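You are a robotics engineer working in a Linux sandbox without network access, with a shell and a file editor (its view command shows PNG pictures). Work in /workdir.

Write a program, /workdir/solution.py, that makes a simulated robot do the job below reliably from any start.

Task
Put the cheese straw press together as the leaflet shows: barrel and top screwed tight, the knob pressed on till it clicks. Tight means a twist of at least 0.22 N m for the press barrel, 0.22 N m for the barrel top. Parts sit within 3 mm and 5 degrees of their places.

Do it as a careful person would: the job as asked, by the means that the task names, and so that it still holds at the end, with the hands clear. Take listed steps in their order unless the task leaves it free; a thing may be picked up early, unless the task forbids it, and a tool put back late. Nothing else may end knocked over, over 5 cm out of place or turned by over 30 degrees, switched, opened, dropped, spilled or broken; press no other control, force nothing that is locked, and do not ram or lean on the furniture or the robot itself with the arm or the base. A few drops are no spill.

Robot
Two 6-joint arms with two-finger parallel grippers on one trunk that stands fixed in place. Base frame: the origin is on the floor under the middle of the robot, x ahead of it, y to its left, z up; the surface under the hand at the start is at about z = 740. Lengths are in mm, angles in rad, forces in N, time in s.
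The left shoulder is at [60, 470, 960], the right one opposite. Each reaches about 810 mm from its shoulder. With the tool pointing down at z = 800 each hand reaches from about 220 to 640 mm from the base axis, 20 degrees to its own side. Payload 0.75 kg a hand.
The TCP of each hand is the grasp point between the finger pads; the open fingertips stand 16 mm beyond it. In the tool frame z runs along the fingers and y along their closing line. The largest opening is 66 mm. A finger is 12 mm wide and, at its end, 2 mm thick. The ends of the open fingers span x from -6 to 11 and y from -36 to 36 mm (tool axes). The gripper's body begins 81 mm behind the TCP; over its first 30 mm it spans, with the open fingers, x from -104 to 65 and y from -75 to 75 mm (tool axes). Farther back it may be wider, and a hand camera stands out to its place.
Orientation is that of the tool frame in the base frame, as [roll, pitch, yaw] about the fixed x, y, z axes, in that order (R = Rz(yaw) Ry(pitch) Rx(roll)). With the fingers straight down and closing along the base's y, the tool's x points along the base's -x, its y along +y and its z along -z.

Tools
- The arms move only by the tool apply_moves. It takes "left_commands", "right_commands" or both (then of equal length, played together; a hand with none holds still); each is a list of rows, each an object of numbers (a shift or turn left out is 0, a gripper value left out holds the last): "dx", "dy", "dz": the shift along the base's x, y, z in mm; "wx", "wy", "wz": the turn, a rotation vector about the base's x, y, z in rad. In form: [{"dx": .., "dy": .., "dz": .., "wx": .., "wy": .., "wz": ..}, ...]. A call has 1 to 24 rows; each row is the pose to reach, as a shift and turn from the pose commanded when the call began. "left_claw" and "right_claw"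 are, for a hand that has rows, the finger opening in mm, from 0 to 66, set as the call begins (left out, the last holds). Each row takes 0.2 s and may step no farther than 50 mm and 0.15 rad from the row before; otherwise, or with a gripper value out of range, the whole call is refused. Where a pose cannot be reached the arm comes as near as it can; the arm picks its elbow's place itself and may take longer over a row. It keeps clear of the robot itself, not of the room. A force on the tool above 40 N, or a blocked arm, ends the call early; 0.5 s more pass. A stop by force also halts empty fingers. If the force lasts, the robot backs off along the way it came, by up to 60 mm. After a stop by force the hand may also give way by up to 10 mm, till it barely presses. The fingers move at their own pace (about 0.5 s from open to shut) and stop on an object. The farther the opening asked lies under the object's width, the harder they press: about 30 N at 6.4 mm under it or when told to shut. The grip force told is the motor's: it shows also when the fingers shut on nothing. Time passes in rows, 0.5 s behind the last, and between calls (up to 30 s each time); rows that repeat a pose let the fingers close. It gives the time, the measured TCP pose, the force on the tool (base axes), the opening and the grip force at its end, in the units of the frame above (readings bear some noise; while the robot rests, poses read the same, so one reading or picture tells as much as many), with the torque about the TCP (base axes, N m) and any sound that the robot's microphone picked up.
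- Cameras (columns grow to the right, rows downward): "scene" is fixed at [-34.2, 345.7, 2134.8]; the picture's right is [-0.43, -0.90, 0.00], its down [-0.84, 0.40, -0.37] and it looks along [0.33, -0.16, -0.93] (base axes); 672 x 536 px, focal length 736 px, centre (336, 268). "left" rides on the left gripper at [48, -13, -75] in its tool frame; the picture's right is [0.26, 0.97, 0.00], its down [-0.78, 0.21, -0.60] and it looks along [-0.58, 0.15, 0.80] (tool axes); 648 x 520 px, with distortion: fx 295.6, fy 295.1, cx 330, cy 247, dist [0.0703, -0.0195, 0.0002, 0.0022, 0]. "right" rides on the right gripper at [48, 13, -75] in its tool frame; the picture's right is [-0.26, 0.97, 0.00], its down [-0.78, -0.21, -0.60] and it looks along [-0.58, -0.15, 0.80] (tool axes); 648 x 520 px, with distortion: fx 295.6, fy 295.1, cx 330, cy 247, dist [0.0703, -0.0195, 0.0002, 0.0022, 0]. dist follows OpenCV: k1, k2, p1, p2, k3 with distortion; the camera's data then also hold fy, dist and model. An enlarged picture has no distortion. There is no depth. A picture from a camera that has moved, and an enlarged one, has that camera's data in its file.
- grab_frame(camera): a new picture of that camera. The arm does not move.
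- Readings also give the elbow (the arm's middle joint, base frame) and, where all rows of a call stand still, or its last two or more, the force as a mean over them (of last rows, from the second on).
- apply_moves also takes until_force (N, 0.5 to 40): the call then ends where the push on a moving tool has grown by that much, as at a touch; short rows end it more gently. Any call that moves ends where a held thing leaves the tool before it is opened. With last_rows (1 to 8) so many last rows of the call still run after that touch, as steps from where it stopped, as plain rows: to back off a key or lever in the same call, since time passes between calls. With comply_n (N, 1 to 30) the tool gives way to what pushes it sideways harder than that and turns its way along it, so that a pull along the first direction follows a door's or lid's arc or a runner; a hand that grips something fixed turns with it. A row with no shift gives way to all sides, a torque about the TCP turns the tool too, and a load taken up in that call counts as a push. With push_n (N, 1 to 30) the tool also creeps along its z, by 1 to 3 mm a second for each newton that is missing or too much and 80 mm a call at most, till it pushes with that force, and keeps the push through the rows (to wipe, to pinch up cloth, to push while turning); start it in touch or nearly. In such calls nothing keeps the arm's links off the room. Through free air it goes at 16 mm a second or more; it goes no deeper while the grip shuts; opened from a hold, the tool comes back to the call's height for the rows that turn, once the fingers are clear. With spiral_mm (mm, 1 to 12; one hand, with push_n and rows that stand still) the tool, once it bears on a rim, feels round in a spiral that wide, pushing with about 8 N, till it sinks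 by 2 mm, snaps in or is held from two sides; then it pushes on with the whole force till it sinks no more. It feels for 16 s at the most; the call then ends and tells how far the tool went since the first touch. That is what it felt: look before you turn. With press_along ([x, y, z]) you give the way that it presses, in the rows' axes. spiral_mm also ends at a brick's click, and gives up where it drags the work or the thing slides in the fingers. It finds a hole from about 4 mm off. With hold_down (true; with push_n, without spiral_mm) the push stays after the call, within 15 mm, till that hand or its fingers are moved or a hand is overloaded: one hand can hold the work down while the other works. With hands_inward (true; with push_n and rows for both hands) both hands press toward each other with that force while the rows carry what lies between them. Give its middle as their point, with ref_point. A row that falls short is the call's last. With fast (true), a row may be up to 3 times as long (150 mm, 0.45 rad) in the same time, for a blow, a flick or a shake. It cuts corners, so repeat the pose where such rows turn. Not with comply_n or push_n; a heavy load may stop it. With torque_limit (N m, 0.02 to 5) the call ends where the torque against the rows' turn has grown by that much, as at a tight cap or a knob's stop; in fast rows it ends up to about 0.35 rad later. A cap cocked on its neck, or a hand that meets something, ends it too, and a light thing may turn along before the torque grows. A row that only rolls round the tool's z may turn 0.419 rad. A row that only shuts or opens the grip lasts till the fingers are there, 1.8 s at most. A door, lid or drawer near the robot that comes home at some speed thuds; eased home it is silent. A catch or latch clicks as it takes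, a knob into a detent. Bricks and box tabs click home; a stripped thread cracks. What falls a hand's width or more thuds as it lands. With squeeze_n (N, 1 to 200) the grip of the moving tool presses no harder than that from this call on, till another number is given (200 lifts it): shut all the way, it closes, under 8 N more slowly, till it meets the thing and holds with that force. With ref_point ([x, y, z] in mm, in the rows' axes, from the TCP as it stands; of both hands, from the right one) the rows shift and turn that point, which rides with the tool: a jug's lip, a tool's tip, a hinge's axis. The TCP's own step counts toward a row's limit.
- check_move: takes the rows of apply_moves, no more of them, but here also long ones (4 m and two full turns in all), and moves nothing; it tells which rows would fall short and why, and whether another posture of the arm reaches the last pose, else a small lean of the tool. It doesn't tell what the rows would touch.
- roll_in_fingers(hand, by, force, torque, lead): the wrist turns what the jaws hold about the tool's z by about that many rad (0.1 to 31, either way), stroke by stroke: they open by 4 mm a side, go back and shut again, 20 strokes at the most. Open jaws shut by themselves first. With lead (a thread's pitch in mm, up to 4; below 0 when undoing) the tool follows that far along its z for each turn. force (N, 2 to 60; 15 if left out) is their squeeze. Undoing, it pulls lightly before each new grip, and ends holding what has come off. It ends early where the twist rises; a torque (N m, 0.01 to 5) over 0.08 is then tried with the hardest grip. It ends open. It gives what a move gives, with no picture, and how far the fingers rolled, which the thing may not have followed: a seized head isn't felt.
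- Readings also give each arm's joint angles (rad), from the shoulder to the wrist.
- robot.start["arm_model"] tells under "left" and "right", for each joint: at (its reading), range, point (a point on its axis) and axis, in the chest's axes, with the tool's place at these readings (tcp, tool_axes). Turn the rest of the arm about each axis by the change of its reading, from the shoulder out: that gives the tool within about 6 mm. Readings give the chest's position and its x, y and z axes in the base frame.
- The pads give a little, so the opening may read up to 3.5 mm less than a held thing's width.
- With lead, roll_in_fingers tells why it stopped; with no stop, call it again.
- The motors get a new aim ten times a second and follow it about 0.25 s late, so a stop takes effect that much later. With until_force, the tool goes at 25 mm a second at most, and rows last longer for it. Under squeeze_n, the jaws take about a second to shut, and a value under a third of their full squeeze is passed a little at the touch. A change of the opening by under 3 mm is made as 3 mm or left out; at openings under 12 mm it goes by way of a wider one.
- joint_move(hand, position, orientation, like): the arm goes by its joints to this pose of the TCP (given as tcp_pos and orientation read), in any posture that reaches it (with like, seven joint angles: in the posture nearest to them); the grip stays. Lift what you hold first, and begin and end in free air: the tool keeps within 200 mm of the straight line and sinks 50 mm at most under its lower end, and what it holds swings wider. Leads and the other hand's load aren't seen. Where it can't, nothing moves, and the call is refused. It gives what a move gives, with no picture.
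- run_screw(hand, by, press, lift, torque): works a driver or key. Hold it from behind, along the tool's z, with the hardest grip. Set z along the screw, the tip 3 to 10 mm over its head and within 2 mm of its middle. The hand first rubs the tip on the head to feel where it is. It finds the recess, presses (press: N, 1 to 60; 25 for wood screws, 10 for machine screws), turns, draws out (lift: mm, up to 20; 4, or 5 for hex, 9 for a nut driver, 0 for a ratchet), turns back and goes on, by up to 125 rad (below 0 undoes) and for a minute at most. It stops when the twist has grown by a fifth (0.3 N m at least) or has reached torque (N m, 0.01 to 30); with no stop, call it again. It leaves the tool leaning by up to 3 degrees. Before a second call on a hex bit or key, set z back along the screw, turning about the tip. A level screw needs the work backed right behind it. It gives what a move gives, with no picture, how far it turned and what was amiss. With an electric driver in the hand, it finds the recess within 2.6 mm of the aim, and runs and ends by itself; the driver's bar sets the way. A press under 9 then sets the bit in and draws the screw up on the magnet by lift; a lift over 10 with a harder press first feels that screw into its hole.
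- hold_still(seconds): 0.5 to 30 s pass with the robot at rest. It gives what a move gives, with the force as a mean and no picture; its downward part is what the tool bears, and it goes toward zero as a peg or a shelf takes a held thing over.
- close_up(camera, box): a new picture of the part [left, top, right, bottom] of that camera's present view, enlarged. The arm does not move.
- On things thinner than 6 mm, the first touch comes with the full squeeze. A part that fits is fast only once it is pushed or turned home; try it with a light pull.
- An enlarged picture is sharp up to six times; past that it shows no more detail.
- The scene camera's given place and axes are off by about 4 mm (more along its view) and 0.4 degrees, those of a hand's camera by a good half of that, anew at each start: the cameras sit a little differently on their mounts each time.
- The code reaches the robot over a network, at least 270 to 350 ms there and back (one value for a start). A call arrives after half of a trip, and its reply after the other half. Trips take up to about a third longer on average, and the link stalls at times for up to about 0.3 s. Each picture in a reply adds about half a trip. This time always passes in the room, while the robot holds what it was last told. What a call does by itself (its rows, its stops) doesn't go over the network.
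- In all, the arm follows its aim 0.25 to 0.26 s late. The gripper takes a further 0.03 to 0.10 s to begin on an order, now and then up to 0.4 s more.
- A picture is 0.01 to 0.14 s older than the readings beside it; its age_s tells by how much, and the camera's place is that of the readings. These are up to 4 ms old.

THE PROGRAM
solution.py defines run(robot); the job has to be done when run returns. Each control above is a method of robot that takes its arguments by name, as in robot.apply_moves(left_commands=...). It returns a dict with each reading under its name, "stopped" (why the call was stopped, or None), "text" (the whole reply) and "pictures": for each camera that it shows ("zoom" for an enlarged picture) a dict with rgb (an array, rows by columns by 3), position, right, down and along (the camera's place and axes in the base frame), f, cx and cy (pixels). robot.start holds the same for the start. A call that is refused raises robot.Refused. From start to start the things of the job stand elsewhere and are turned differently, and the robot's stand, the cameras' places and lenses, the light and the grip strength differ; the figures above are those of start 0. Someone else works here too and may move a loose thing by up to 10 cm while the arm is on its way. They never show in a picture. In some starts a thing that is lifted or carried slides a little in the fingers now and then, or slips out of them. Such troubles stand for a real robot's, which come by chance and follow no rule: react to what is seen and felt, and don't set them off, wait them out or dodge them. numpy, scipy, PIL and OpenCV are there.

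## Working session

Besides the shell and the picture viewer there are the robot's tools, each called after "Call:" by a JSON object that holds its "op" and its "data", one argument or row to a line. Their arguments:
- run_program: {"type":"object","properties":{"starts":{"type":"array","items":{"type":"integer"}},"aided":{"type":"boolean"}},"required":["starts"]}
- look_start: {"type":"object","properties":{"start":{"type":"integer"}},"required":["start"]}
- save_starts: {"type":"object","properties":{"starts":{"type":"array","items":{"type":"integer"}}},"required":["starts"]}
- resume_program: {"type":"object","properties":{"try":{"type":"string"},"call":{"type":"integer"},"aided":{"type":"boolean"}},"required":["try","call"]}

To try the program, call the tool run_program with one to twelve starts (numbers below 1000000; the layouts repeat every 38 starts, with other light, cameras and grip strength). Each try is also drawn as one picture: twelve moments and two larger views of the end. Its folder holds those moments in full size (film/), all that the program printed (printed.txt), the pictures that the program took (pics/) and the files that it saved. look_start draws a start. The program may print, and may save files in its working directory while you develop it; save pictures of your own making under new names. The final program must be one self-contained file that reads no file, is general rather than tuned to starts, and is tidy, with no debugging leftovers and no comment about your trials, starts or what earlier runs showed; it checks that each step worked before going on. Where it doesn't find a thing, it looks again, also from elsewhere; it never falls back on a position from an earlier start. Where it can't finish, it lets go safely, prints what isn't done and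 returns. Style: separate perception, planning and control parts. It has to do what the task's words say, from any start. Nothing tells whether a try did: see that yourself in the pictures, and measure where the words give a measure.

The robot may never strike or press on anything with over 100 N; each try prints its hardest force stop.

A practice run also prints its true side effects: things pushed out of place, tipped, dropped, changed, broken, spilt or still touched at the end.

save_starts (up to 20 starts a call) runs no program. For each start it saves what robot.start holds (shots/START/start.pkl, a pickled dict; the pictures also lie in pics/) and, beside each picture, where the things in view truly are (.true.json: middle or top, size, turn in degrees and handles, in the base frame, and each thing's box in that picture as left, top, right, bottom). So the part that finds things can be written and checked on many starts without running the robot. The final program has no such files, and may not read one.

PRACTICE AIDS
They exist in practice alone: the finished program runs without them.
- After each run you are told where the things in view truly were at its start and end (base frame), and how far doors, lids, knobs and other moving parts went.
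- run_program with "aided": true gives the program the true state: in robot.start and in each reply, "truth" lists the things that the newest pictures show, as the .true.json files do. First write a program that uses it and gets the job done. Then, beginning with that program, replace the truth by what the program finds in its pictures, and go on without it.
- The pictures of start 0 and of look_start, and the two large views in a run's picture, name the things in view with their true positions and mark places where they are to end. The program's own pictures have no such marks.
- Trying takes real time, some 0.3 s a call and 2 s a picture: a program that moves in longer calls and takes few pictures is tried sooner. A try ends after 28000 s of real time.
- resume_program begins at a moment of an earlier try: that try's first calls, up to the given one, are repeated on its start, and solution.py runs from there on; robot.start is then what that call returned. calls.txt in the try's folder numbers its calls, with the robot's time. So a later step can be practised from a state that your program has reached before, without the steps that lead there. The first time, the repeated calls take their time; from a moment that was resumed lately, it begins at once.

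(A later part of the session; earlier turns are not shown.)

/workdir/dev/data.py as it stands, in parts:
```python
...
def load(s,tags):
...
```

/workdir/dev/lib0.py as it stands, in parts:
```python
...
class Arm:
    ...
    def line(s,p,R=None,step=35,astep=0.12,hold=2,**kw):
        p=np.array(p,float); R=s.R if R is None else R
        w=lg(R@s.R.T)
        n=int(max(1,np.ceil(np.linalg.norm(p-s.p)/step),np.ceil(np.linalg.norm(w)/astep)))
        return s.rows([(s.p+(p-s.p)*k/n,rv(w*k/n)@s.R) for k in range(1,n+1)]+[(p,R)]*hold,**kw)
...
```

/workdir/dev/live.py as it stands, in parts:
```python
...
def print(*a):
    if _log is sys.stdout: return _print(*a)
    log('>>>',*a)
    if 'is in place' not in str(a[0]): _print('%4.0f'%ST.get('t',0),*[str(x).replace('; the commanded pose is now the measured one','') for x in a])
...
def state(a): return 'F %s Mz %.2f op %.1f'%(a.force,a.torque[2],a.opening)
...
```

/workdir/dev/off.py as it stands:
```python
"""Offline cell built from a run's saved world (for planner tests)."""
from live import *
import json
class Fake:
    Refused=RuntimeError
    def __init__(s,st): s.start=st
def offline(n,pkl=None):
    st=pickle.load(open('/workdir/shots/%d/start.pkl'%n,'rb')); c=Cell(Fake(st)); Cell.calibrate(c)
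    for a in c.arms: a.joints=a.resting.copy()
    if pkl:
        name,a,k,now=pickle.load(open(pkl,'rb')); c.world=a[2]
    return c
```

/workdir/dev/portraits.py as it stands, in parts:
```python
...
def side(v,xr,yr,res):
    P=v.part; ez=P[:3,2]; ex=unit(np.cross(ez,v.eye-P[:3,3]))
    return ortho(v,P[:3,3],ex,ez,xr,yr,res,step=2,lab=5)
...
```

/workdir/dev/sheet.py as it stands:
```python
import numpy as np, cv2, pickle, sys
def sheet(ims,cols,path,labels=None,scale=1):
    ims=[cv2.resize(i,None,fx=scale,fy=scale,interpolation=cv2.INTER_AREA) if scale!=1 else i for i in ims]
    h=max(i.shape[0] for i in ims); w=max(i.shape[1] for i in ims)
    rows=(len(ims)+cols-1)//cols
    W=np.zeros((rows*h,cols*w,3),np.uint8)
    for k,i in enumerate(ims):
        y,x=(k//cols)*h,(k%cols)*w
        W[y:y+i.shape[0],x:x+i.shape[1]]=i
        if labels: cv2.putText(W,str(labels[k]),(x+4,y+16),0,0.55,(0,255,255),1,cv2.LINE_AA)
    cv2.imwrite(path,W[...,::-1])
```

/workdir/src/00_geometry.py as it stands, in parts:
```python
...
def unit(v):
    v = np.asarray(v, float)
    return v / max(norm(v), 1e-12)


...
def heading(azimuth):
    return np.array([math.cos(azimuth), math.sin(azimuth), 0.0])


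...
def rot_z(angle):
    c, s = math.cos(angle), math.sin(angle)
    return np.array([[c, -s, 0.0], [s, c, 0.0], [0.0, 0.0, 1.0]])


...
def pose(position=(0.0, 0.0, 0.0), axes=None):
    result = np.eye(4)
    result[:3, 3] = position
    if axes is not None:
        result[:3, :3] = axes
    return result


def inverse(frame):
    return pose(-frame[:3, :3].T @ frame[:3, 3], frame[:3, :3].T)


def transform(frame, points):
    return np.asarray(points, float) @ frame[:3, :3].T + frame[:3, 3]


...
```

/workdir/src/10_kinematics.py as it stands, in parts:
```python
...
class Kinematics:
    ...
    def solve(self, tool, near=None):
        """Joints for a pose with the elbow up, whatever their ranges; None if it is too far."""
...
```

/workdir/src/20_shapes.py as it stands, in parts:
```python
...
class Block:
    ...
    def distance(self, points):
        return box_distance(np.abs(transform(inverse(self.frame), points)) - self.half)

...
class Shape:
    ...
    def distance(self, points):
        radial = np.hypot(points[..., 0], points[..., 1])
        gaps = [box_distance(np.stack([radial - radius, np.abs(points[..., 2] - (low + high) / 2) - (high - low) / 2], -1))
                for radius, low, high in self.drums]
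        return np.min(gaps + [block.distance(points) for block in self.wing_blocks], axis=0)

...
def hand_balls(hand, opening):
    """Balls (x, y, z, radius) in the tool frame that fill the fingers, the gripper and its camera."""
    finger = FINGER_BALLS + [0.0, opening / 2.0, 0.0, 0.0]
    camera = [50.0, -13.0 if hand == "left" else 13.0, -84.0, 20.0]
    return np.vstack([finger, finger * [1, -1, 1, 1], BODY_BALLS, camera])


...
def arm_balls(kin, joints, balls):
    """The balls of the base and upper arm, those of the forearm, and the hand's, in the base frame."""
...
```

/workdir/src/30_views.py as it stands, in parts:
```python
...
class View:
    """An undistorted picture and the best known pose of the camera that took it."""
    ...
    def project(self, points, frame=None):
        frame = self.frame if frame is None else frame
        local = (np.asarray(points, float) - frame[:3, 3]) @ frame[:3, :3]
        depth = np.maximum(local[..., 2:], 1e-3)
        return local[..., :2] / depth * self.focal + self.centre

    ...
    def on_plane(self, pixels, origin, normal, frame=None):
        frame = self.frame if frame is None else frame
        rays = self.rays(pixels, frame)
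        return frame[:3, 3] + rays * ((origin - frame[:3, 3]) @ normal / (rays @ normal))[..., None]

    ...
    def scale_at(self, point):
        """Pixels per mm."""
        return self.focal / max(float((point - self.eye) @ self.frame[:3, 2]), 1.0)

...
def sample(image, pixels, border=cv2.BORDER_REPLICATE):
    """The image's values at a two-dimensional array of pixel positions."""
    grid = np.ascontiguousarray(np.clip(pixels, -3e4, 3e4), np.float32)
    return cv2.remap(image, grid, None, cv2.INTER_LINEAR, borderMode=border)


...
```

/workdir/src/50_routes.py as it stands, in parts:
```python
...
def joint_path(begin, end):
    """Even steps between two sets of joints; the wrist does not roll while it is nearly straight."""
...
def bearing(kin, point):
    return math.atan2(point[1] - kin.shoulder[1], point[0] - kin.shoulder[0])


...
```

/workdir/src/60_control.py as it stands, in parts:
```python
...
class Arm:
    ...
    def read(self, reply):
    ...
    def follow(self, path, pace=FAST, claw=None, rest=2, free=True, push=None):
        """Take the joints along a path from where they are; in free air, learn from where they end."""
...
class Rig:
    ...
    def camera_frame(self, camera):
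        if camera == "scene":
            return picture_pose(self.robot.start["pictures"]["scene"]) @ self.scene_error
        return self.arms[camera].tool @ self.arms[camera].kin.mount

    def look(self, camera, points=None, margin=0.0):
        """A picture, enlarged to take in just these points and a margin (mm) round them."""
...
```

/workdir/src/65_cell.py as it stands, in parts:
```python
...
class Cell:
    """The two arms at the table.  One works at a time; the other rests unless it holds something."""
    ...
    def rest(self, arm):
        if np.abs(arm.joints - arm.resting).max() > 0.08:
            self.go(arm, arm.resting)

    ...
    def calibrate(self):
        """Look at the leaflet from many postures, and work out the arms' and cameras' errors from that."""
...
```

View /workdir/runs/032_start39/z.png

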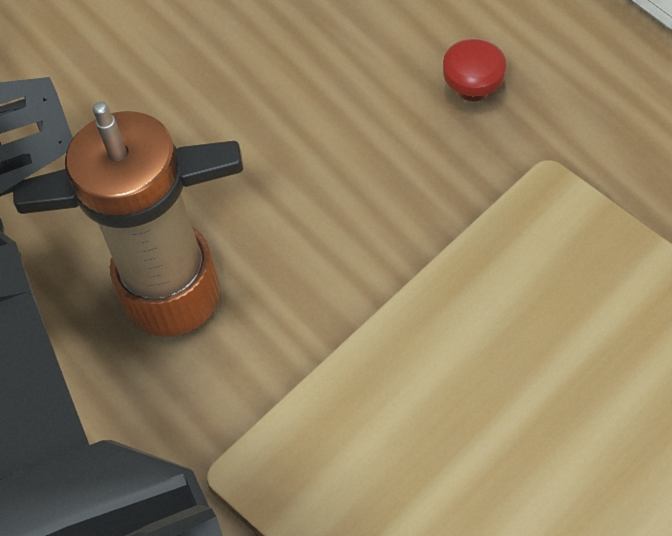

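Call:
{"op": "save_starts", "data": {
  "starts": [39]
}}

```text
shots/39: start.pkl, pics/000_scene.true.json, pics/000_right.true.json, pics/000_left.true.json
```

```bash
cd /workdir && ls runs/031_start39/fits | grep -E "refit|held" | tail -6; cat > dev/t.py <<'E'
from off import *
from builtins import print
c=offline(39,'runs/031_start39/fits/408_refit_collar.pkl')
S=pickle.load(open('runs/032_start39/state.pkl','rb')); z=pickle.load(open('runs/032_start39/z.pkl','rb'))
for a in c.arms: a.read(S)
arm=c.right; y=c.world.parts['yoke']; print('yoke',y.frame[:3,3],math.degrees(math.atan2(y.frame[1,0],y.frame[0,0])))
print(arm.tool, arm.joints)
b=np.vstack(arm_balls(arm.kin,arm.joints,hand_balls('right',24)))
d=y.distance(b[:,:3])-b[:,3]; k=np.argsort(d)[:4]; print(d[k],transform(inverse(arm.tool),b[k,:3]))
for sx in (1,-1): print('wing tip in tool',transform(inverse(arm.tool)@y.frame,[[sx*61.5,6.7,10],[sx*61.5,-6.7,10]]))
for t in S['truth']:
    if 'yoke' in t['name']: print(t)
v=View(z['pictures']['zoom'],'scene'); v.frame=v.read_frame@c.rig.scene_error; im=v.rgb.copy()
for q in b:
    p=v.project(q[:3]); cv2.circle(im,tuple(p.round().astype(int)),int(q[3]*v.scale_at(q[:3])),(0,255,0),1,cv2.LINE_AA)
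for p in v.project(y.rims): cv2.circle(im,tuple(p.round().astype(int)),1,(0,255,255),-1)
cv2.imwrite('/tmp/s.png',im[...,::-1])
E
python dev/t.py
```

```text
414_fit_held_collar.pkl
417_fit_held_collar.pkl
429_refit_collar.pkl
436_fit_held_collar.pkl
442_fit_held_collar.pkl
444_fit_held_collar.pkl
yoke [347.1  55.6 852.8] 148.04850878455338
[[ -0.3  -1.    0.2 281.5]
 [ -0.8   0.3   0.5 183.6]
 [ -0.6  -0.   -0.8 796.7]
 [  0.    0.    0.    1. ]] [ 1.2  1.1  0.8  0.   0.7 -0. ]
[10.1 13.2 25.4 25.6] [[ 10. -38. -90.]
 [ 10. -63. -90.]
 [ 11. -30. -66.]
 [ 10. -13. -90.]]
wing tip in tool [[  39.6  -40.8 -107.1]
 [  28.9  -44.1  -99.7]]
wing tip in tool [[  64.2 -160.2 -123.5]
 [  53.5 -163.4 -116.1]]
{'name': 'finger yoke', 'centre': [338.0, 65.0, 860.0], 'size': [124.0, 60.0, 10.0], 'yaw': 147.0, 'tilt': 6, 'foot_top_z': [848.0, 873.0]}
```

View /tmp/s.png

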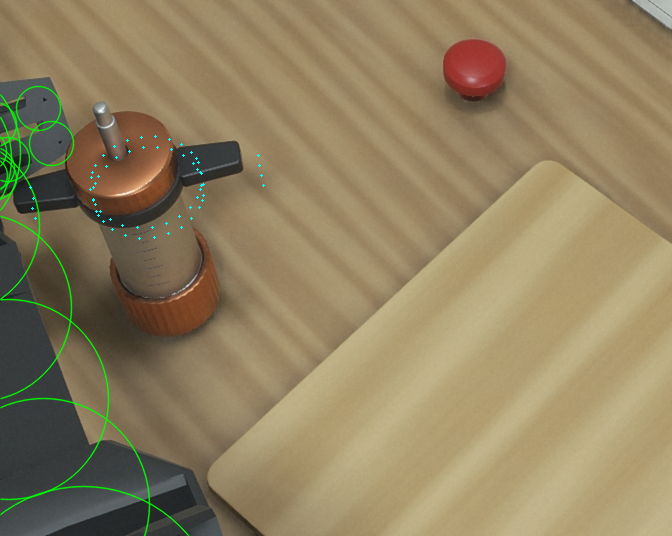

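```bash
cd /workdir && cat > solution.py <<'E'
import sys; sys.path.insert(0,'/workdir/dev')
from live import *
def run(robot):
    c=Cell(robot); c.calibrate(); arm=c.right
    for a in c.arms: c.rest(a)
    eye=c.rig.camera_frame('scene')[:3,3]; p=np.array([480.,0,1120.]); s=unit(p-eye)
    z=unit(np.cross(np.cross(s,heading(bearing(arm.kin,p))),s)); out=[]
    for roll in (0,45,90,135,180,-90):
        x=-s; ax=np.stack([x,np.cross(z,x),z],1)@rot_z(math.radians(roll))
        t=pose(p,ax); j=[arm.kin.solve(t,np.array([0,0,0,0,sd,0])) for sd in (1.,-1.)]; j=min(j,key=lambda q:abs(q[3]))
        j[5]=np.clip(j[5],-3.05,3.05)
        arm.follow(joint_path(arm.joints,j),claw=30,rest=4)
        v=c.rig.look('scene',transform(arm.tool,[[0,0,20],[0,0,-260]]),60); v.t=arm.tool; v.j=arm.joints; v.kin=None; out.append(v)
    pickle.dump(out,open('v.pkl','wb'))
E
```

```text
(no output)
```

Call:
{"op": "run_program", "data": {
  "starts": [0],
  "aided": true
}}

```text
start 0: the program ran to its end; ended at 47 s after 17 calls; force stops 0; side effects: none; picture: runs/034_start0/film.png
truly, at the start (base frame, mm): press foot ring middle [461.0, 154.0, 758.0], turned -87.0 degrees; star die middle [545.0, 423.0, 756.0], turned -83.0 degrees; plunger middle [382.0, -104.0, 832.0], turned -62.0 degrees; finger yoke middle [393.0, 593.0, 755.0], turned 165.0 degrees; stop collar middle [383.0, 134.0, 749.0], turned -165.0 degrees; press barrel middle [573.0, 252.0, 795.0], turned -56.0 degrees; barrel top middle [392.0, 252.0, 748.0], turned 139.0 degrees; palm knob middle [569.0, -10.0, 765.0], turned -165.0 degrees; maple board middle [450.0, -100.0, 745.0], turned -92.0 degrees; maple board middle [459.0, 514.0, 745.0], turned -74.0 degrees; leaflet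 middle [800.0, 235.0, 873.0], turned -81.0 degrees
truly, at the end (base frame, mm): press foot ring middle [461.0, 154.0, 758.0], turned -87.0 degrees; star die middle [545.0, 423.0, 756.0], turned -83.0 degrees; plunger middle [382.0, -104.0, 832.0], turned -62.0 degrees; finger yoke middle [393.0, 593.0, 755.0], turned 165.0 degrees; stop collar middle [383.0, 134.0, 749.0], turned -165.0 degrees; press barrel middle [573.0, 252.0, 795.0], turned -56.0 degrees; barrel top middle [392.0, 252.0, 748.0], turned 139.0 degrees; palm knob middle [569.0, -10.0, 765.0], turned -165.0 degrees; maple board middle [459.0, 514.0, 745.0], turned -74.0 degrees; maple board middle [450.0, -100.0, 745.0], turned -92.0 degrees
```

```bash
cd /workdir && cp dev/stub.py solution.py; cat > dev/hand.py <<'E'
from live import *
from builtins import print
from sheet import sheet
V=pickle.load(open('runs/034_start0/v.pkl','rb')); ims=[]; labs=[]
for v in V:
    T=v.t; s=transform(inverse(T),v.eye); s[2]=0; s=unit(s); side=np.cross(s,UP)
    zz,uu=np.meshgrid(np.arange(-270,30,0.5),np.arange(-125,125,0.5))
    P=transform(T,uu[...,None]*side+zz[...,None]*UP); im=sample(v.rgb,v.project(P)); im=(255*(im/255.)**0.6).astype(np.uint8)
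    to=lambda p:v.on_plane(v.project(p),T[:3,3],T[:3,:3]@s)
    for b in hand_balls('right',30) if len(sys.argv)>1 else ():
        q=transform(inverse(T),to(transform(T,b[:3]))); cv2.circle(im,(int((q[2]+270)*2),int((q@side+125)*2)),int(b[3]*2),(0,255,0),1,cv2.LINE_AA)
    for z in range(-250,21,25): cv2.line(im,((z+270)*2,0),((z+270)*2,500 if z%50==0 and len(sys.argv)<2 else 10),(255,255,0),1); cv2.putText(im,str(z),((z+270)*2+2,22),0,0.4,(255,0,0))
    for u in range(-100,101,25): cv2.line(im,(0,(u+125)*2),(600 if u%50==0 and len(sys.argv)<2 else 10,(u+125)*2),(255,255,0),1); cv2.putText(im,str(u),(12,(u+125)*2-2),0,0.4,(255,0,0))
    ims.append(im); labs.append('down=%.1f,%.1f'%tuple(side[:2]))
sheet(ims,3,'/tmp/s.png',labs,scale=0.85)
E
python dev/hand.py
```

```text
(no output)
```

View /tmp/s.png

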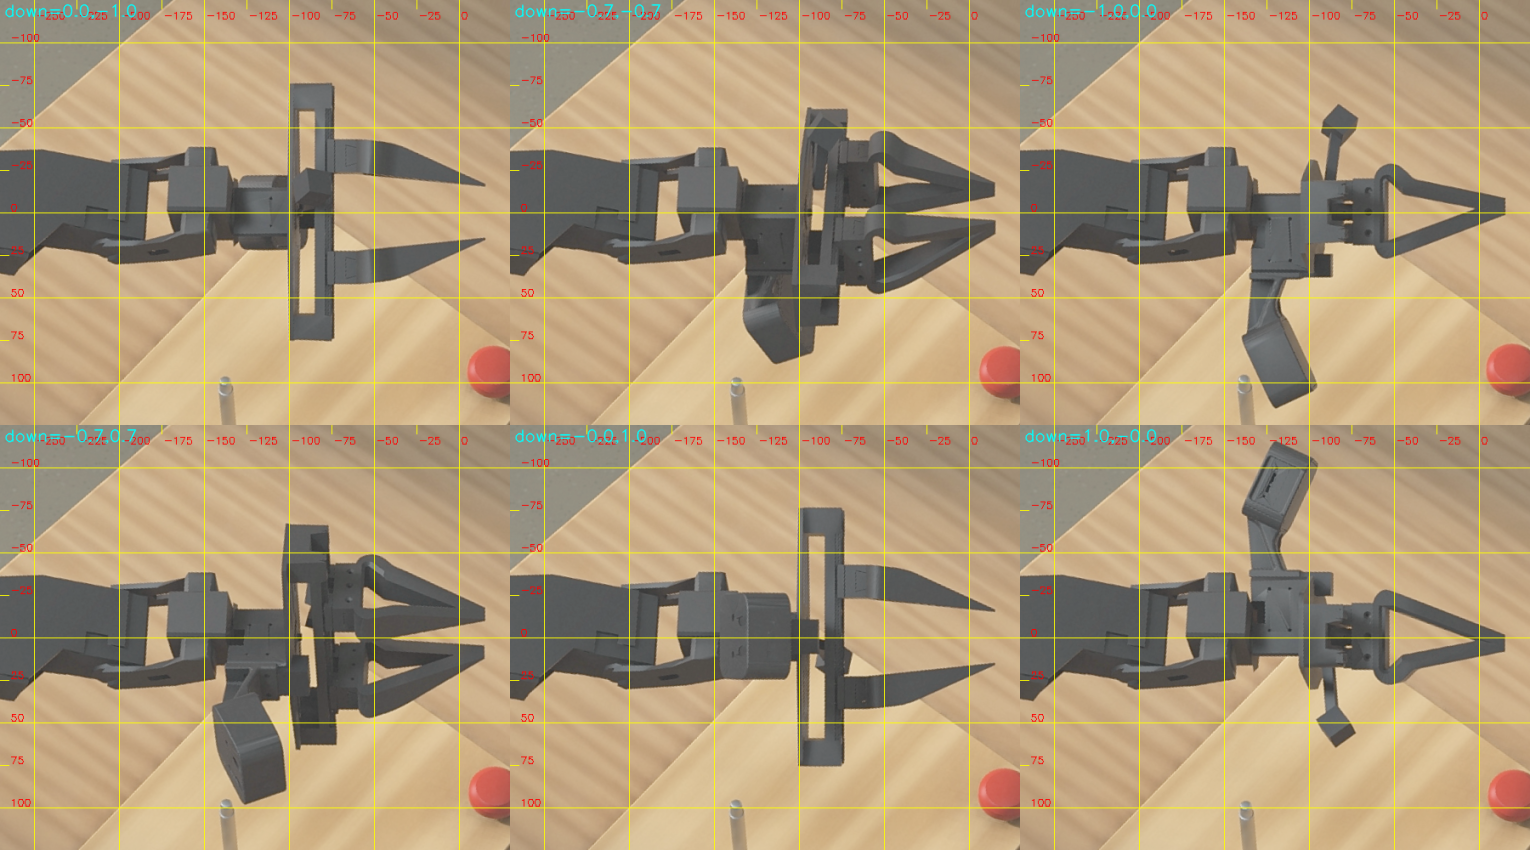

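```bash
cd /workdir && wc -l src/*.py && cat src/00_geometry.py src/10_kinematics.py src/20_shapes.py
```

```text
   130 src/00_geometry.py
    96 src/10_kinematics.py
   311 src/20_shapes.py
   142 src/30_views.py
   183 src/35_calibration.py
   115 src/40_outline.py
   327 src/45_finding.py
   162 src/50_routes.py
   217 src/55_grasps.py
   250 src/60_control.py
   426 src/65_cell.py
   381 src/70_job.py
  2740 total
"""Assemble the cheese straw press with two arms.

The file has four parts: geometry and models, perception, planning and control, followed by the
job itself.  Lengths are in mm, angles in rad, and poses are 4 x 4 matrices in the base frame.
"""
import contextlib
import itertools
import math

import cv2
import numpy as np
from scipy.spatial.distance import cdist

cv2.setNumThreads(1)

HANDS = ("left", "right")
UP = np.array([0.0, 0.0, 1.0])
TABLE_Z = 739.0


class Trouble(Exception):
    """A step did not work out; the message says what was seen or felt."""


# ======================================================================================
# Geometry
# ======================================================================================

def norm(v):
    return math.sqrt(float(np.dot(v, v)))


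def unit(v):
    v = np.asarray(v, float)
    return v / max(norm(v), 1e-12)


def angle_between(a, b):
    return math.acos(min(1.0, max(-1.0, float(unit(a) @ unit(b)))))


def heading(azimuth):
    return np.array([math.cos(azimuth), math.sin(azimuth), 0.0])


def rotation(vector):
    return cv2.Rodrigues(np.asarray(vector, float))[0]


def rotation_vector(matrix):
    skew = 0.5 * np.array([matrix[2, 1] - matrix[1, 2], matrix[0, 2] - matrix[2, 0],
                           matrix[1, 0] - matrix[0, 1]])
    sine, cosine = norm(skew), 0.5 * (np.trace(matrix[:3, :3]) - 1.0)
    if sine < 1e-4 and cosine < 0:
        return cv2.Rodrigues(np.ascontiguousarray(matrix[:3, :3]))[0].ravel()
    return skew * (math.atan2(sine, cosine) / sine if sine > 1e-9 else 1.0)


def rot_y(angle):
    c, s = math.cos(angle), math.sin(angle)
    return np.array([[c, 0.0, s], [0.0, 1.0, 0.0], [-s, 0.0, c]])


def rot_z(angle):
    c, s = math.cos(angle), math.sin(angle)
    return np.array([[c, -s, 0.0], [s, c, 0.0], [0.0, 0.0, 1.0]])


def turn_onto(a, b):
    """The smallest rotation that takes direction a to direction b."""
    axis = np.cross(a, b)
    if norm(axis) < 1e-9:
        axis = np.cross(a, [1.0, 0.0, 0.0] if abs(a[0]) < 0.9 else [0.0, 1.0, 0.0])
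    return rotation(unit(axis) * angle_between(a, b))


def pose(position=(0.0, 0.0, 0.0), axes=None):
    result = np.eye(4)
    result[:3, 3] = position
    if axes is not None:
        result[:3, :3] = axes
    return result


def inverse(frame):
    return pose(-frame[:3, :3].T @ frame[:3, 3], frame[:3, :3].T)


def transform(frame, points):
    return np.asarray(points, float) @ frame[:3, :3].T + frame[:3, 3]


def shifted(frame, shift):
    return pose(frame[:3, 3] + shift, frame[:3, :3])


def nudge(step):
    """The pose given by three shifts and a rotation vector."""
    return pose(step[:3], rotation(step[3:6]))


def difference(a, b):
    """Shift and rotation vector, in base axes, that lead from pose a to pose b."""
    return np.concatenate([b[:3, 3] - a[:3, 3], rotation_vector(b[:3, :3] @ a[:3, :3].T)])


def blend(a, b, share):
    step = difference(a, b) * share
    return pose(a[:3, 3] + step[:3], rotation(step[3:]) @ a[:3, :3])


def from_rpy(rpy):
    return rot_z(rpy[2]) @ rot_y(rpy[1]) @ rotation([rpy[0], 0.0, 0.0])


def to_rpy(axes):
    return [math.atan2(axes[2, 1], axes[2, 2]), math.asin(min(1.0, max(-1.0, -axes[2, 0]))),
            math.atan2(axes[1, 0], axes[0, 0])]


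def orthonormal(axes):
    left, _, right = np.linalg.svd(np.asarray(axes, float))
    return left @ right


def tool_axes(azimuth, tilt=0.0, roll=0.0):
    """Fingers leaning from straight down towards the azimuth; at roll 0 the camera trails."""
    return rot_z(azimuth) @ rot_y(math.pi - tilt) @ rot_z(roll)


# ======================================================================================
# Models: the arms
# ======================================================================================

class Kinematics:
    """One arm: where its joint readings put the tool, given the errors of its build."""

    UPPER_ARM = np.array([59.55, 0.0, 300.0])
    FOREARM = 300.0
    HAND = 199.8
    REAL_JOINTS = [0, 1, 3, 4, 5, 6]

    def __init__(self, start, hand):
        model = start["arm_model"][hand]
        chest = np.round(start["chest position"], 0)
        self.read_stand = pose(chest + model["point"][1])
        self.sense = float(np.sign(model["axis"][0][2]))
        self.low, self.high = np.array(model["range"])[self.REAL_JOINTS].T
        tool = pose(chest + model["tcp"], orthonormal(np.array(model["tool_axes"]).T))
        self.read_mount = inverse(tool) @ picture_pose(start["pictures"][hand])
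        self.set_errors(np.zeros(18))

    def set_errors(self, errors):
        """Six joint offsets, the arm's place on the trunk and the camera's place on its mount."""
        self.offset = errors[:6]
        self.stand = self.read_stand @ nudge(errors[6:12])
        self.shoulder = self.stand[:3, 3]
        self.mount = self.read_mount @ nudge(errors[12:18])

    def chain(self, joints):
        """The six joint axes, the elbow, the wrist and the tool's pose."""
        q = joints + self.offset
        waist = self.stand[:3, :3] @ rot_z(self.sense * q[0])
        upper = waist @ rot_y(q[1])
        fore = upper @ rot_y(q[2])
        rolled = fore @ rot_z(self.sense * q[3])
        tool = rolled @ rot_y(q[4]) @ rot_z(self.sense * q[5])
        elbow = self.shoulder + upper @ self.UPPER_ARM
        wrist = elbow + fore[:, 2] * self.FOREARM
        axes = np.array([self.sense * waist[:, 2], waist[:, 1], waist[:, 1], self.sense * fore[:, 2],
                         rolled[:, 1], self.sense * tool[:, 2]])
        return axes, elbow, wrist, pose(wrist + tool[:, 2] * self.HAND, tool)

    def forward(self, joints):
        return self.chain(joints)[3]

    def jacobian(self, joints, point=None):
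        axes, elbow, wrist, tool = self.chain(joints)
        point = tool[:3, 3] if point is None else point
        pivots = np.array([self.shoulder, self.shoulder, elbow, wrist, wrist, wrist])
        return np.vstack([np.cross(axes, point - pivots).T, axes.T])

    def weight_torques(self, joints):
        """What the arm's own weight puts on each joint, in N m."""
        axes, elbow, wrist, tool = self.chain(joints)
        pivots = np.array([self.shoulder, self.shoulder, elbow, wrist, wrist, wrist])
        masses = ((1, 0.79, 0.32 * self.shoulder + 0.68 * elbow), (2, 0.73, 0.37 * elbow + 0.63 * wrist),
                  (5, 0.72, wrist + 112.0 * tool[:3, 2]))
        torques = np.zeros(6)
        for last, mass, place in masses:
            torques[:last + 1] += (9.81e-3 * mass * np.cross(axes, place - pivots) @ -UP)[:last + 1]
        return torques

    def solve(self, tool, near=None):
        """Joints for a pose with the elbow up, whatever their ranges; None if it is too far."""
        tool = inverse(self.stand) @ tool
        reach = tool[:3, 3] - tool[:3, 2] * self.HAND
        upper, span = norm(self.UPPER_ARM), norm(reach)
        if not 20.0 < span < upper + self.FOREARM - 0.01:
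            return None
        crank = math.atan2(self.UPPER_ARM[0], self.UPPER_ARM[2])
        waist = math.atan2(reach[1], reach[0])
        lift = (math.atan2(math.hypot(reach[0], reach[1]), reach[2]) - crank
                - math.acos((upper ** 2 + span ** 2 - self.FOREARM ** 2) / (2 * upper * span)))
        bend = math.pi + crank - math.acos(
            (upper ** 2 + self.FOREARM ** 2 - span ** 2) / (2 * upper * self.FOREARM))
        m = (rot_z(waist) @ rot_y(lift + bend)).T @ tool[:3, :3]
        side = -1.0 if near is not None and near[4] + self.offset[4] < 0 else 1.0
        joints = np.array([self.sense * waist, lift, bend,
                           self.sense * math.atan2(side * m[1, 2], side * m[0, 2]),
                           side * math.acos(min(1.0, max(-1.0, m[2, 2]))),
                           self.sense * math.atan2(side * m[2, 1], -side * m[2, 0])]) - self.offset
        if near is not None:
            joints[[3, 5]] += 2 * math.pi * np.round((near[[3, 5]] - joints[[3, 5]]) / (2 * math.pi))
        return joints

    def room(self, joints):
        """How far each joint is from the nearer end of its range."""
        return np.minimum(joints - self.low, self.high - joints)


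def picture_pose(picture):
    axes = np.stack([picture["right"], picture["down"], picture["along"]], axis=1)
    return pose(picture["position"], orthonormal(axes))


# ======================================================================================
# Models: the parts, the hands and the room
# ======================================================================================

class Block:
    """A box, given by the pose of its middle and its size."""

    def __init__(self, frame, size):
        self.frame, self.half = frame, np.asarray(size, float) / 2.0

    @staticmethod
    def between(low, high):
        return Block(pose(np.add(low, high) / 2.0), np.subtract(high, low))

    @property
    def corners(self):
        return transform(self.frame, self.half * list(itertools.product((-1.0, 1.0), repeat=3)))

    def distance(self, points):
        return box_distance(np.abs(transform(inverse(self.frame), points)) - self.half)

    def hides(self, points, eye):
        eye = transform(inverse(self.frame), eye)
        rays = transform(inverse(self.frame), points) - eye + 1e-9
        cuts = (np.array([-self.half, self.half]) - eye) / rays[..., None, :]
        enter, leave = cuts.min(axis=-2).max(axis=-1), cuts.max(axis=-2).min(axis=-1)
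        return (enter < leave) & (enter < 0.998) & (leave > 0.0)


def box_distance(beyond):
    return np.linalg.norm(np.maximum(beyond, 0.0), axis=-1) + np.minimum(beyond.max(axis=-1), 0.0)


class Shape:
    """A part that is round about its z axis, with its foot at z = 0.

    Rests are the tilts (degrees) at which it can lie.  The profile is its cut, as (radius, height)
    corners walked anticlockwise.  Drums (radius, from, to) hold it for clearance.  Wings are the
    corners of a flat arm along +x, mirrored to -x.
    """

    def __init__(self, name, colour, rests, profile, drums=None, wings=None):
        self.name, self.colour, self.rests = name, colour, np.radians(rests)
        self.lying = next((tilt for tilt in self.rests if math.sin(tilt) > 0.8), math.pi / 2.0)
        self.corners = np.array(profile, float)
        self.sides = np.roll(self.corners, -1, axis=0) - self.corners
        self.normals = self.sides[:, ::-1] * [1.0, -1.0] / np.linalg.norm(self.sides, axis=1)[:, None]
        self.radius, self.height = self.corners.max(axis=0)
        self.drums = np.array(drums or [(self.radius, 0.0, self.height)], float)
        self.wings = None if wings is None else np.array(wings, float)
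        self.span = self.radius if wings is None else self.wings[:, 0].max()
        self.size = math.hypot(self.span, self.height / 2.0)
        self.bulk = next((low + high) / 2.0 for radius, low, high in self.drums if radius > 0.8 * self.radius)
        self.rims, self.skin = self._rims(), self._skin()
        self.wing_blocks = [] if wings is None else [
            Block.between([x, -wings[-2][1], 0.0], [x + self.span - self.radius + 1.0, wings[-2][1], self.height])
            for x in (-self.span, self.radius - 1.0)]

    def _rims(self):
        """Points on its outermost edges."""
        turns = np.linspace(0.0, 2 * math.pi, 24, endpoint=False)
        outer = self.corners[(self.normals[:, 0] > 0.2) | (np.roll(self.normals[:, 0], 1) > 0.2)]
        outer = np.vstack([np.linspace(a, b, 1 + int(norm(b - a) / 25.0), endpoint=False)
                           for a, b in zip(outer, outer[1:])] + [outer[-1]])
        rims = [np.c_[radius * np.cos(turns), radius * np.sin(turns), np.full(24, z)][::1 if radius > 10 else 6]
                for radius, z in outer]
        if self.wings is not None:
            rims += [np.c_[self.wings * side, np.full(len(self.wings), z)] for side in (1, -1) for z in (0, self.height)]
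        return np.vstack(rims)

    def distance(self, points):
        radial = np.hypot(points[..., 0], points[..., 1])
        gaps = [box_distance(np.stack([radial - radius, np.abs(points[..., 2] - (low + high) / 2) - (high - low) / 2], -1))
                for radius, low, high in self.drums]
        return np.min(gaps + [block.distance(points) for block in self.wing_blocks], axis=0)

    def hides(self, points, eye):
        """Which points the part covers, seen from the eye; each side of the profile is a cone to cut."""
        points, rays = points[:, None], (eye - points)[:, None]
        radial, axial = self.normals.T
        rest = np.sum(self.normals * self.corners, axis=1) - axial * points[..., 2]
        climb = axial * rays[..., 2]
        a = radial ** 2 * np.sum(rays[..., :2] ** 2, axis=-1) - climb ** 2 + 1e-9
        b = radial ** 2 * np.sum(rays[..., :2] * points[..., :2], axis=-1) + rest * climb
        c = radial ** 2 * np.sum(points[..., :2] ** 2, axis=-1) - rest ** 2
        shares = (np.sqrt(np.maximum(b * b - a * c, 0.0)) * np.array([[[1.0]], [[-1.0]]]) - b) / a
        cuts = points + shares[..., None] * rays
        off = np.stack([np.hypot(cuts[..., 0], cuts[..., 1]), cuts[..., 2]], axis=-1) - self.corners
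        along = np.sum(off * self.sides, axis=-1) / np.sum(self.sides ** 2, axis=1)
        hit = (shares > 0) & (shares < 1) & (along >= 0) & (along <= 1) & (np.abs(np.sum(off * self.normals, -1)) < 0.02)
        return np.any([hit.any(axis=(0, 2))] + [block.hides(points[:, 0], eye) for block in self.wing_blocks], axis=0)

    def edges(self, eye, spacing):
        """Points and tangents of the edges that face the eye, and how sure each is to show."""
        rows = self._circles(eye, spacing) + self._limbs(eye, spacing)
        if self.wings is not None:
            rows += self._wing_edges(eye, spacing)
        points, tangents, outward, weights = (np.concatenate(column) for column in zip(*rows))
        seen = weights > 0
        seen[seen] = ~self.hides(points[seen] + 0.2 * outward[seen], eye)
        return points[seen], tangents[seen], weights[seen]

    def _circles(self, eye, spacing):
        before = np.roll(self.normals, 1, axis=0)
        counts = np.where(self.corners[:, 0] > 0, np.maximum(8, 2 * math.pi * self.corners[:, 0] / spacing), 0).astype(int)
        corner = np.repeat(np.arange(len(counts)), counts)
        turns = np.concatenate([np.arange(count) * 2 * math.pi / max(count, 1) for count in counts])
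        out = np.stack([np.cos(turns), np.sin(turns), 0.0 * turns], axis=1)
        points, first, second = (out * flat[corner, :1] + UP * flat[corner, 1:] for flat in (self.corners, before, self.normals))
        return [(points, out[:, [1, 0, 2]] * [-1.0, 1.0, 0.0], first + second, edge_weights(first, second, eye - points))]

    def _limbs(self, eye, spacing):
        rows = []
        for corner, side, normal in zip(self.corners, self.sides, self.normals):
            if normal[0] < 0.2:
                continue
            cosine = (corner[0] - normal[1] * (eye[2] - corner[1]) / normal[0]) / max(norm(eye[:2]), 1e-6)
            for sign in (1.0, -1.0) if abs(cosine) < 1.0 else ():
                out = heading(math.atan2(eye[1], eye[0]) + sign * math.acos(cosine))
                along = out * side[0] + UP * side[1]
                seen_length = norm(np.cross(along, unit(eye - UP * corner[1])))
                points = spaced(out * corner[0] + UP * corner[1], along, round(seen_length / spacing))
                rows.append((points, np.tile(unit(along), (len(points), 1)),
                             np.tile(out * normal[0] + UP * normal[1], (len(points), 1)), np.ones(len(points))))
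        return rows

    def _wing_edges(self, eye, spacing):
        rows = []
        for corners, (z, face) in itertools.product((self.wings, -self.wings), ((0.0, -UP), (self.height, UP))):
            for a, b in zip(corners, corners[1:]):
                along = np.append(b - a, 0.0)
                points = spaced(np.append(a, z), along, round(norm(along) / spacing))
                first, second = (np.tile(normal, (len(points), 1)) for normal in (face, unit(np.cross(along, UP))))
                rows.append((points, np.cross(UP, second), first + second, edge_weights(first, second, eye - points)))
        return rows

    def _skin(self, count=160):
        """Points spread evenly over the surface of the widest drum, and the normals there."""
        steps = np.arange(count)
        area = np.linalg.norm(self.sides, axis=1) * (self.corners[:, 0] + self.sides[:, 0] / 2.0)
        area = np.cumsum(area * (self.corners[:, 0] + self.sides[:, 0] / 2.0 > 0.3 * self.radius))
        side = np.searchsorted(area, (steps + 0.5) / count * area[-1])
        flat = self.corners[side] + self.sides[side] * (0.15 + 0.7 * (0.755 * steps % 1.0))[:, None]
        out = np.stack([np.cos(2.4 * steps), np.sin(2.4 * steps), 0.0 * steps], axis=1)
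        return out * flat[:, :1] + UP * flat[:, 1:], out * self.normals[side, :1] + UP * self.normals[side, 1:]

    def faces(self, eye):
        """Points on the surface that the eye sees well."""
        points, normals = self.skin
        seen = np.sum(normals * (eye - points), axis=1) > 0.3 * norm(eye)
        seen[seen] = ~self.hides(points[seen] + 0.2 * normals[seen], eye)
        return points[seen]


def spaced(begin, along, count):
    return begin + np.outer((np.arange(count) + 0.5) / max(count, 1), along)


def edge_weights(first, second, sights):
    """An edge between two faces counts in full where one is turned away, and less where both are seen."""
    facing = (np.sum(first * sights, axis=1) > 0).astype(int) + (np.sum(second * sights, axis=1) > 0)
    return np.choose(facing, [0.0, 1.0, 0.45 * (1.0 - np.sum(first * second, axis=1)).clip(0.0, 1.0) ** 0.5])


SHAPES = {shape.name: shape for shape in (
    Shape("ring", "copper", (0, 180, 90),
          [(25.5, 0), (29.3, 0), (29.3, 36), (26, 36), (24.5, 34.5), (24.5, 13), (18, 13), (18, 10), (25.5, 10)]),
    Shape("die", "brass", (0, 180, 90),
          [(0, 0), (22.7, 0), (23.8, 1.1), (23.8, 12), (20.6, 12), (20.6, 2.5), (0, 2.5)]),
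    Shape("barrel", "steel", (0, 180, 88),
          [(20.8, 0), (23.4, 0), (24.1, 0.8), (24.1, 84.5), (27.5, 84.5), (27.5, 88.5), (24.1, 88.5), (24.1, 109.2),
           (23.4, 110), (20.8, 110)], drums=[(24.3, 0, 110), (27.5, 84.5, 88.5)]),
    Shape("plunger", "white", (0, 96, 88, 80),
          [(0, 0), (20.1, 0), (20.1, 12), (5, 12), (5, 152), (4, 152), (4, 162.3), (2.5, 164), (0, 164)],
          drums=[(20, 0, 12), (5, 12, 164)]),
    Shape("yoke", "black", (0,), [(24.8, 0), (29.9, 0), (29.9, 10), (24.8, 10)],
          wings=[(28, -10.5), (61.5, -6.7), (61.5, 6.7), (28, 10.5)]),
    Shape("top", "copper", (0, 180, 90),
          [(25.5, 0), (29, 0), (29, 15.5), (27.5, 17), (5.3, 17), (5.3, 11.5), (25.5, 11.5)]),
    Shape("collar", "white", (0, 40, 90), [(5.6, 0), (12, 0), (13, 1), (13, 17), (12, 18), (5.6, 18)]),
    Shape("knob", "red", (0, 180, 62, 90),
          [(4.4, 0), (11, 0), (11, 11.5), (19.9, 17), (19.9, 25.6), (15, 30), (0, 30), (0, 11), (4.4, 11)],
          drums=[(11, 0, 14), (20, 14, 30)]),
)}


class Part:
    """A shape and the pose of its foot, which is None while it has not been found."""

    def __init__(self, shape, frame=None):
        self.shape, self.name, self.frame = shape, shape.name, frame

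    def at(self, height):
        return self.frame[:3, 3] + self.frame[:3, 2] * height

    @property
    def middle(self):
        return self.at(self.shape.height / 2.0)

    @property
    def rims(self):
        return transform(self.frame, self.shape.rims)

    @property
    def tilt(self):
        return angle_between(self.frame[:3, 2], UP)

    @property
    def turned_over(self):
        return self.frame @ pose(UP * self.shape.height, rot_y(math.pi))

    def stand_at(self, foot):
        self.frame = pose(foot, turn_onto(self.frame[:3, 2], UP) @ self.frame[:3, :3])

    def distance(self, points):
        return self.shape.distance(transform(inverse(self.frame), points))

    def hides(self, points, eye):
        local = inverse(self.frame)
        return self.shape.hides(transform(local, points), transform(local, eye))


FINGERTIP = 16.0
PAD = np.array([2.5, 0.0, 9.0])
FINGER_BALLS = np.array([(x, y, z, radius) for xs, y, z, radius in (
    ((-1, 3, 7), 1, 15, 1.2), ((-3.5, 2, 7.5), 3.5, 8, 2.5), ((-5.5, 1, 8), 6, 0, 4), ((-8, 8.5), 9, -10, 6),
    ((-11, 9), 12.5, -22, 8.5), ((-15, 0, 13), 15.5, -36, 10.5), ((-17, 0, 16), 17.5, -50, 12),
    ((-11, 11), 18, -66, 12)) for x in xs], float)
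FINGER_HULL = np.array([(x, y, z) for xs, ys, z in (((-3, 9), (-0.7, 3), 17), ((-30, 29), (4.5, 28), -45))
                        for x in xs for y in ys], float)
BODY_BALLS = np.array([(x, y, -90, 12) for x in (-10, 10) for y in (-63, -38, -13, 13, 38, 63)]
                      + [(x, y, z, 17) for x in (-94, -72) for y in (-12, 12) for z in (-105, -124)]
                      + [(-28, 0, -105, 22), (0, 0, -108, 24), (32, 0, -112, 16), (0, 0, -150, 42), (0, 0, -195, 45)],
                      float)


def hand_balls(hand, opening):
    """Balls (x, y, z, radius) in the tool frame that fill the fingers, the gripper and its camera."""
    finger = FINGER_BALLS + [0.0, opening / 2.0, 0.0, 0.0]
    camera = [50.0, -13.0 if hand == "left" else 13.0, -84.0, 20.0]
    return np.vstack([finger, finger * [1, -1, 1, 1], BODY_BALLS, camera])


def moved_balls(frame, balls):
    return np.c_[transform(frame, balls[:, :3]), balls[:, 3]]


def arm_balls(kin, joints, balls):
    """The balls of the base and upper arm, those of the forearm, and the hand's, in the base frame."""
    _, elbow, wrist, tool = kin.chain(joints)
    upper = [(*(kin.shoulder - 70.0 * UP), 85.0)] + [(*(kin.shoulder + (elbow - kin.shoulder) * share), 48.0)
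                                                     for share in (0.0, 0.25, 0.5, 0.75, 1.0)]
    fore = [(*(elbow + (wrist - elbow) * share), 40.0) for share in (0.2, 0.4, 0.6, 0.8)]
    return np.array(upper), np.array(fore), moved_balls(tool, balls)


class Balls:
    """An obstacle made of balls."""

    def __init__(self, balls):
        self.balls = balls

    def distance(self, points):
        return (cdist(points.reshape(-1, 3), self.balls[:, :3]) - self.balls[:, 3]).min(axis=1).reshape(points.shape[:-1])

    def hides(self, points, eye):
        rays = points - eye
        length = np.linalg.norm(rays, axis=-1, keepdims=True)
        centres = self.balls[:, :3] - eye
        along = (rays / length) @ centres.T
        near = np.sum(centres ** 2, axis=1) - along ** 2 < self.balls[:, 3] ** 2
        return np.any(near & (along > 0.0) & (along < length), axis=-1)


BOARD_SIZE = np.array([250.0, 300.0, 10.0])
PLATFORM = Block.between([-240.0, -605.0, 700.0], [185.0, 605.0, 835.0])
POLE = Block.between([-260.0, -60.0, 700.0], [-60.0, 60.0, 2000.0])


class World:
    """What is known of the table and the things on it; what is not known yet counts as filled."""

    def __init__(self):
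        self.parts = {name: Part(shape) for name, shape in SHAPES.items()}
        self.boards = []
        self.leaflet = Block.between([660.0, -200.0, 0.0], [2e3, 2e3, 1010.0])
        self.table_low, self.table_high = np.array([190.0, -600.0]), np.array([1000.0, 660.0])

    def obstacles(self, but=()):
        floor = Block.between([-2e3, -2e3, 0.0], [2e3, 2e3, TABLE_Z])
        wall = Block.between([-2e3, self.table_high[1] + 5.0, 0.0], [2e3, 3e3, 3e3])
        things = [part if part.frame is not None else
                  Block.between([190.0, -2e3, 0.0], [2e3, 2e3, TABLE_Z + 15.0 + part.shape.height])
                  for part in self.parts.values() if part not in but]
        return [floor, wall, PLATFORM, POLE, self.leaflet] + self.boards + things

    def on_table(self, points, margin=0.0):
        return np.all((points[..., :2] > self.table_low + margin) & (points[..., :2] < self.table_high - margin), axis=-1)

    def board_gap(self, points):
        """How far points lie from the nearest board, seen from above; below zero on it."""
        return np.min([np.full(np.shape(points)[:-1], 1e3)] + [
            box_distance((np.abs(transform(inverse(board.frame), points)) - board.half)[..., :2])
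            for board in self.boards], axis=0)

    def floors(self, point, length):
        """The heights, of the table or a board, on which a thing of this length may rest near a point."""
        gap = self.board_gap(point)
        return [TABLE_Z] * bool(gap > -length) + [TABLE_Z + BOARD_SIZE[2]] * bool(gap < 12.0)
```

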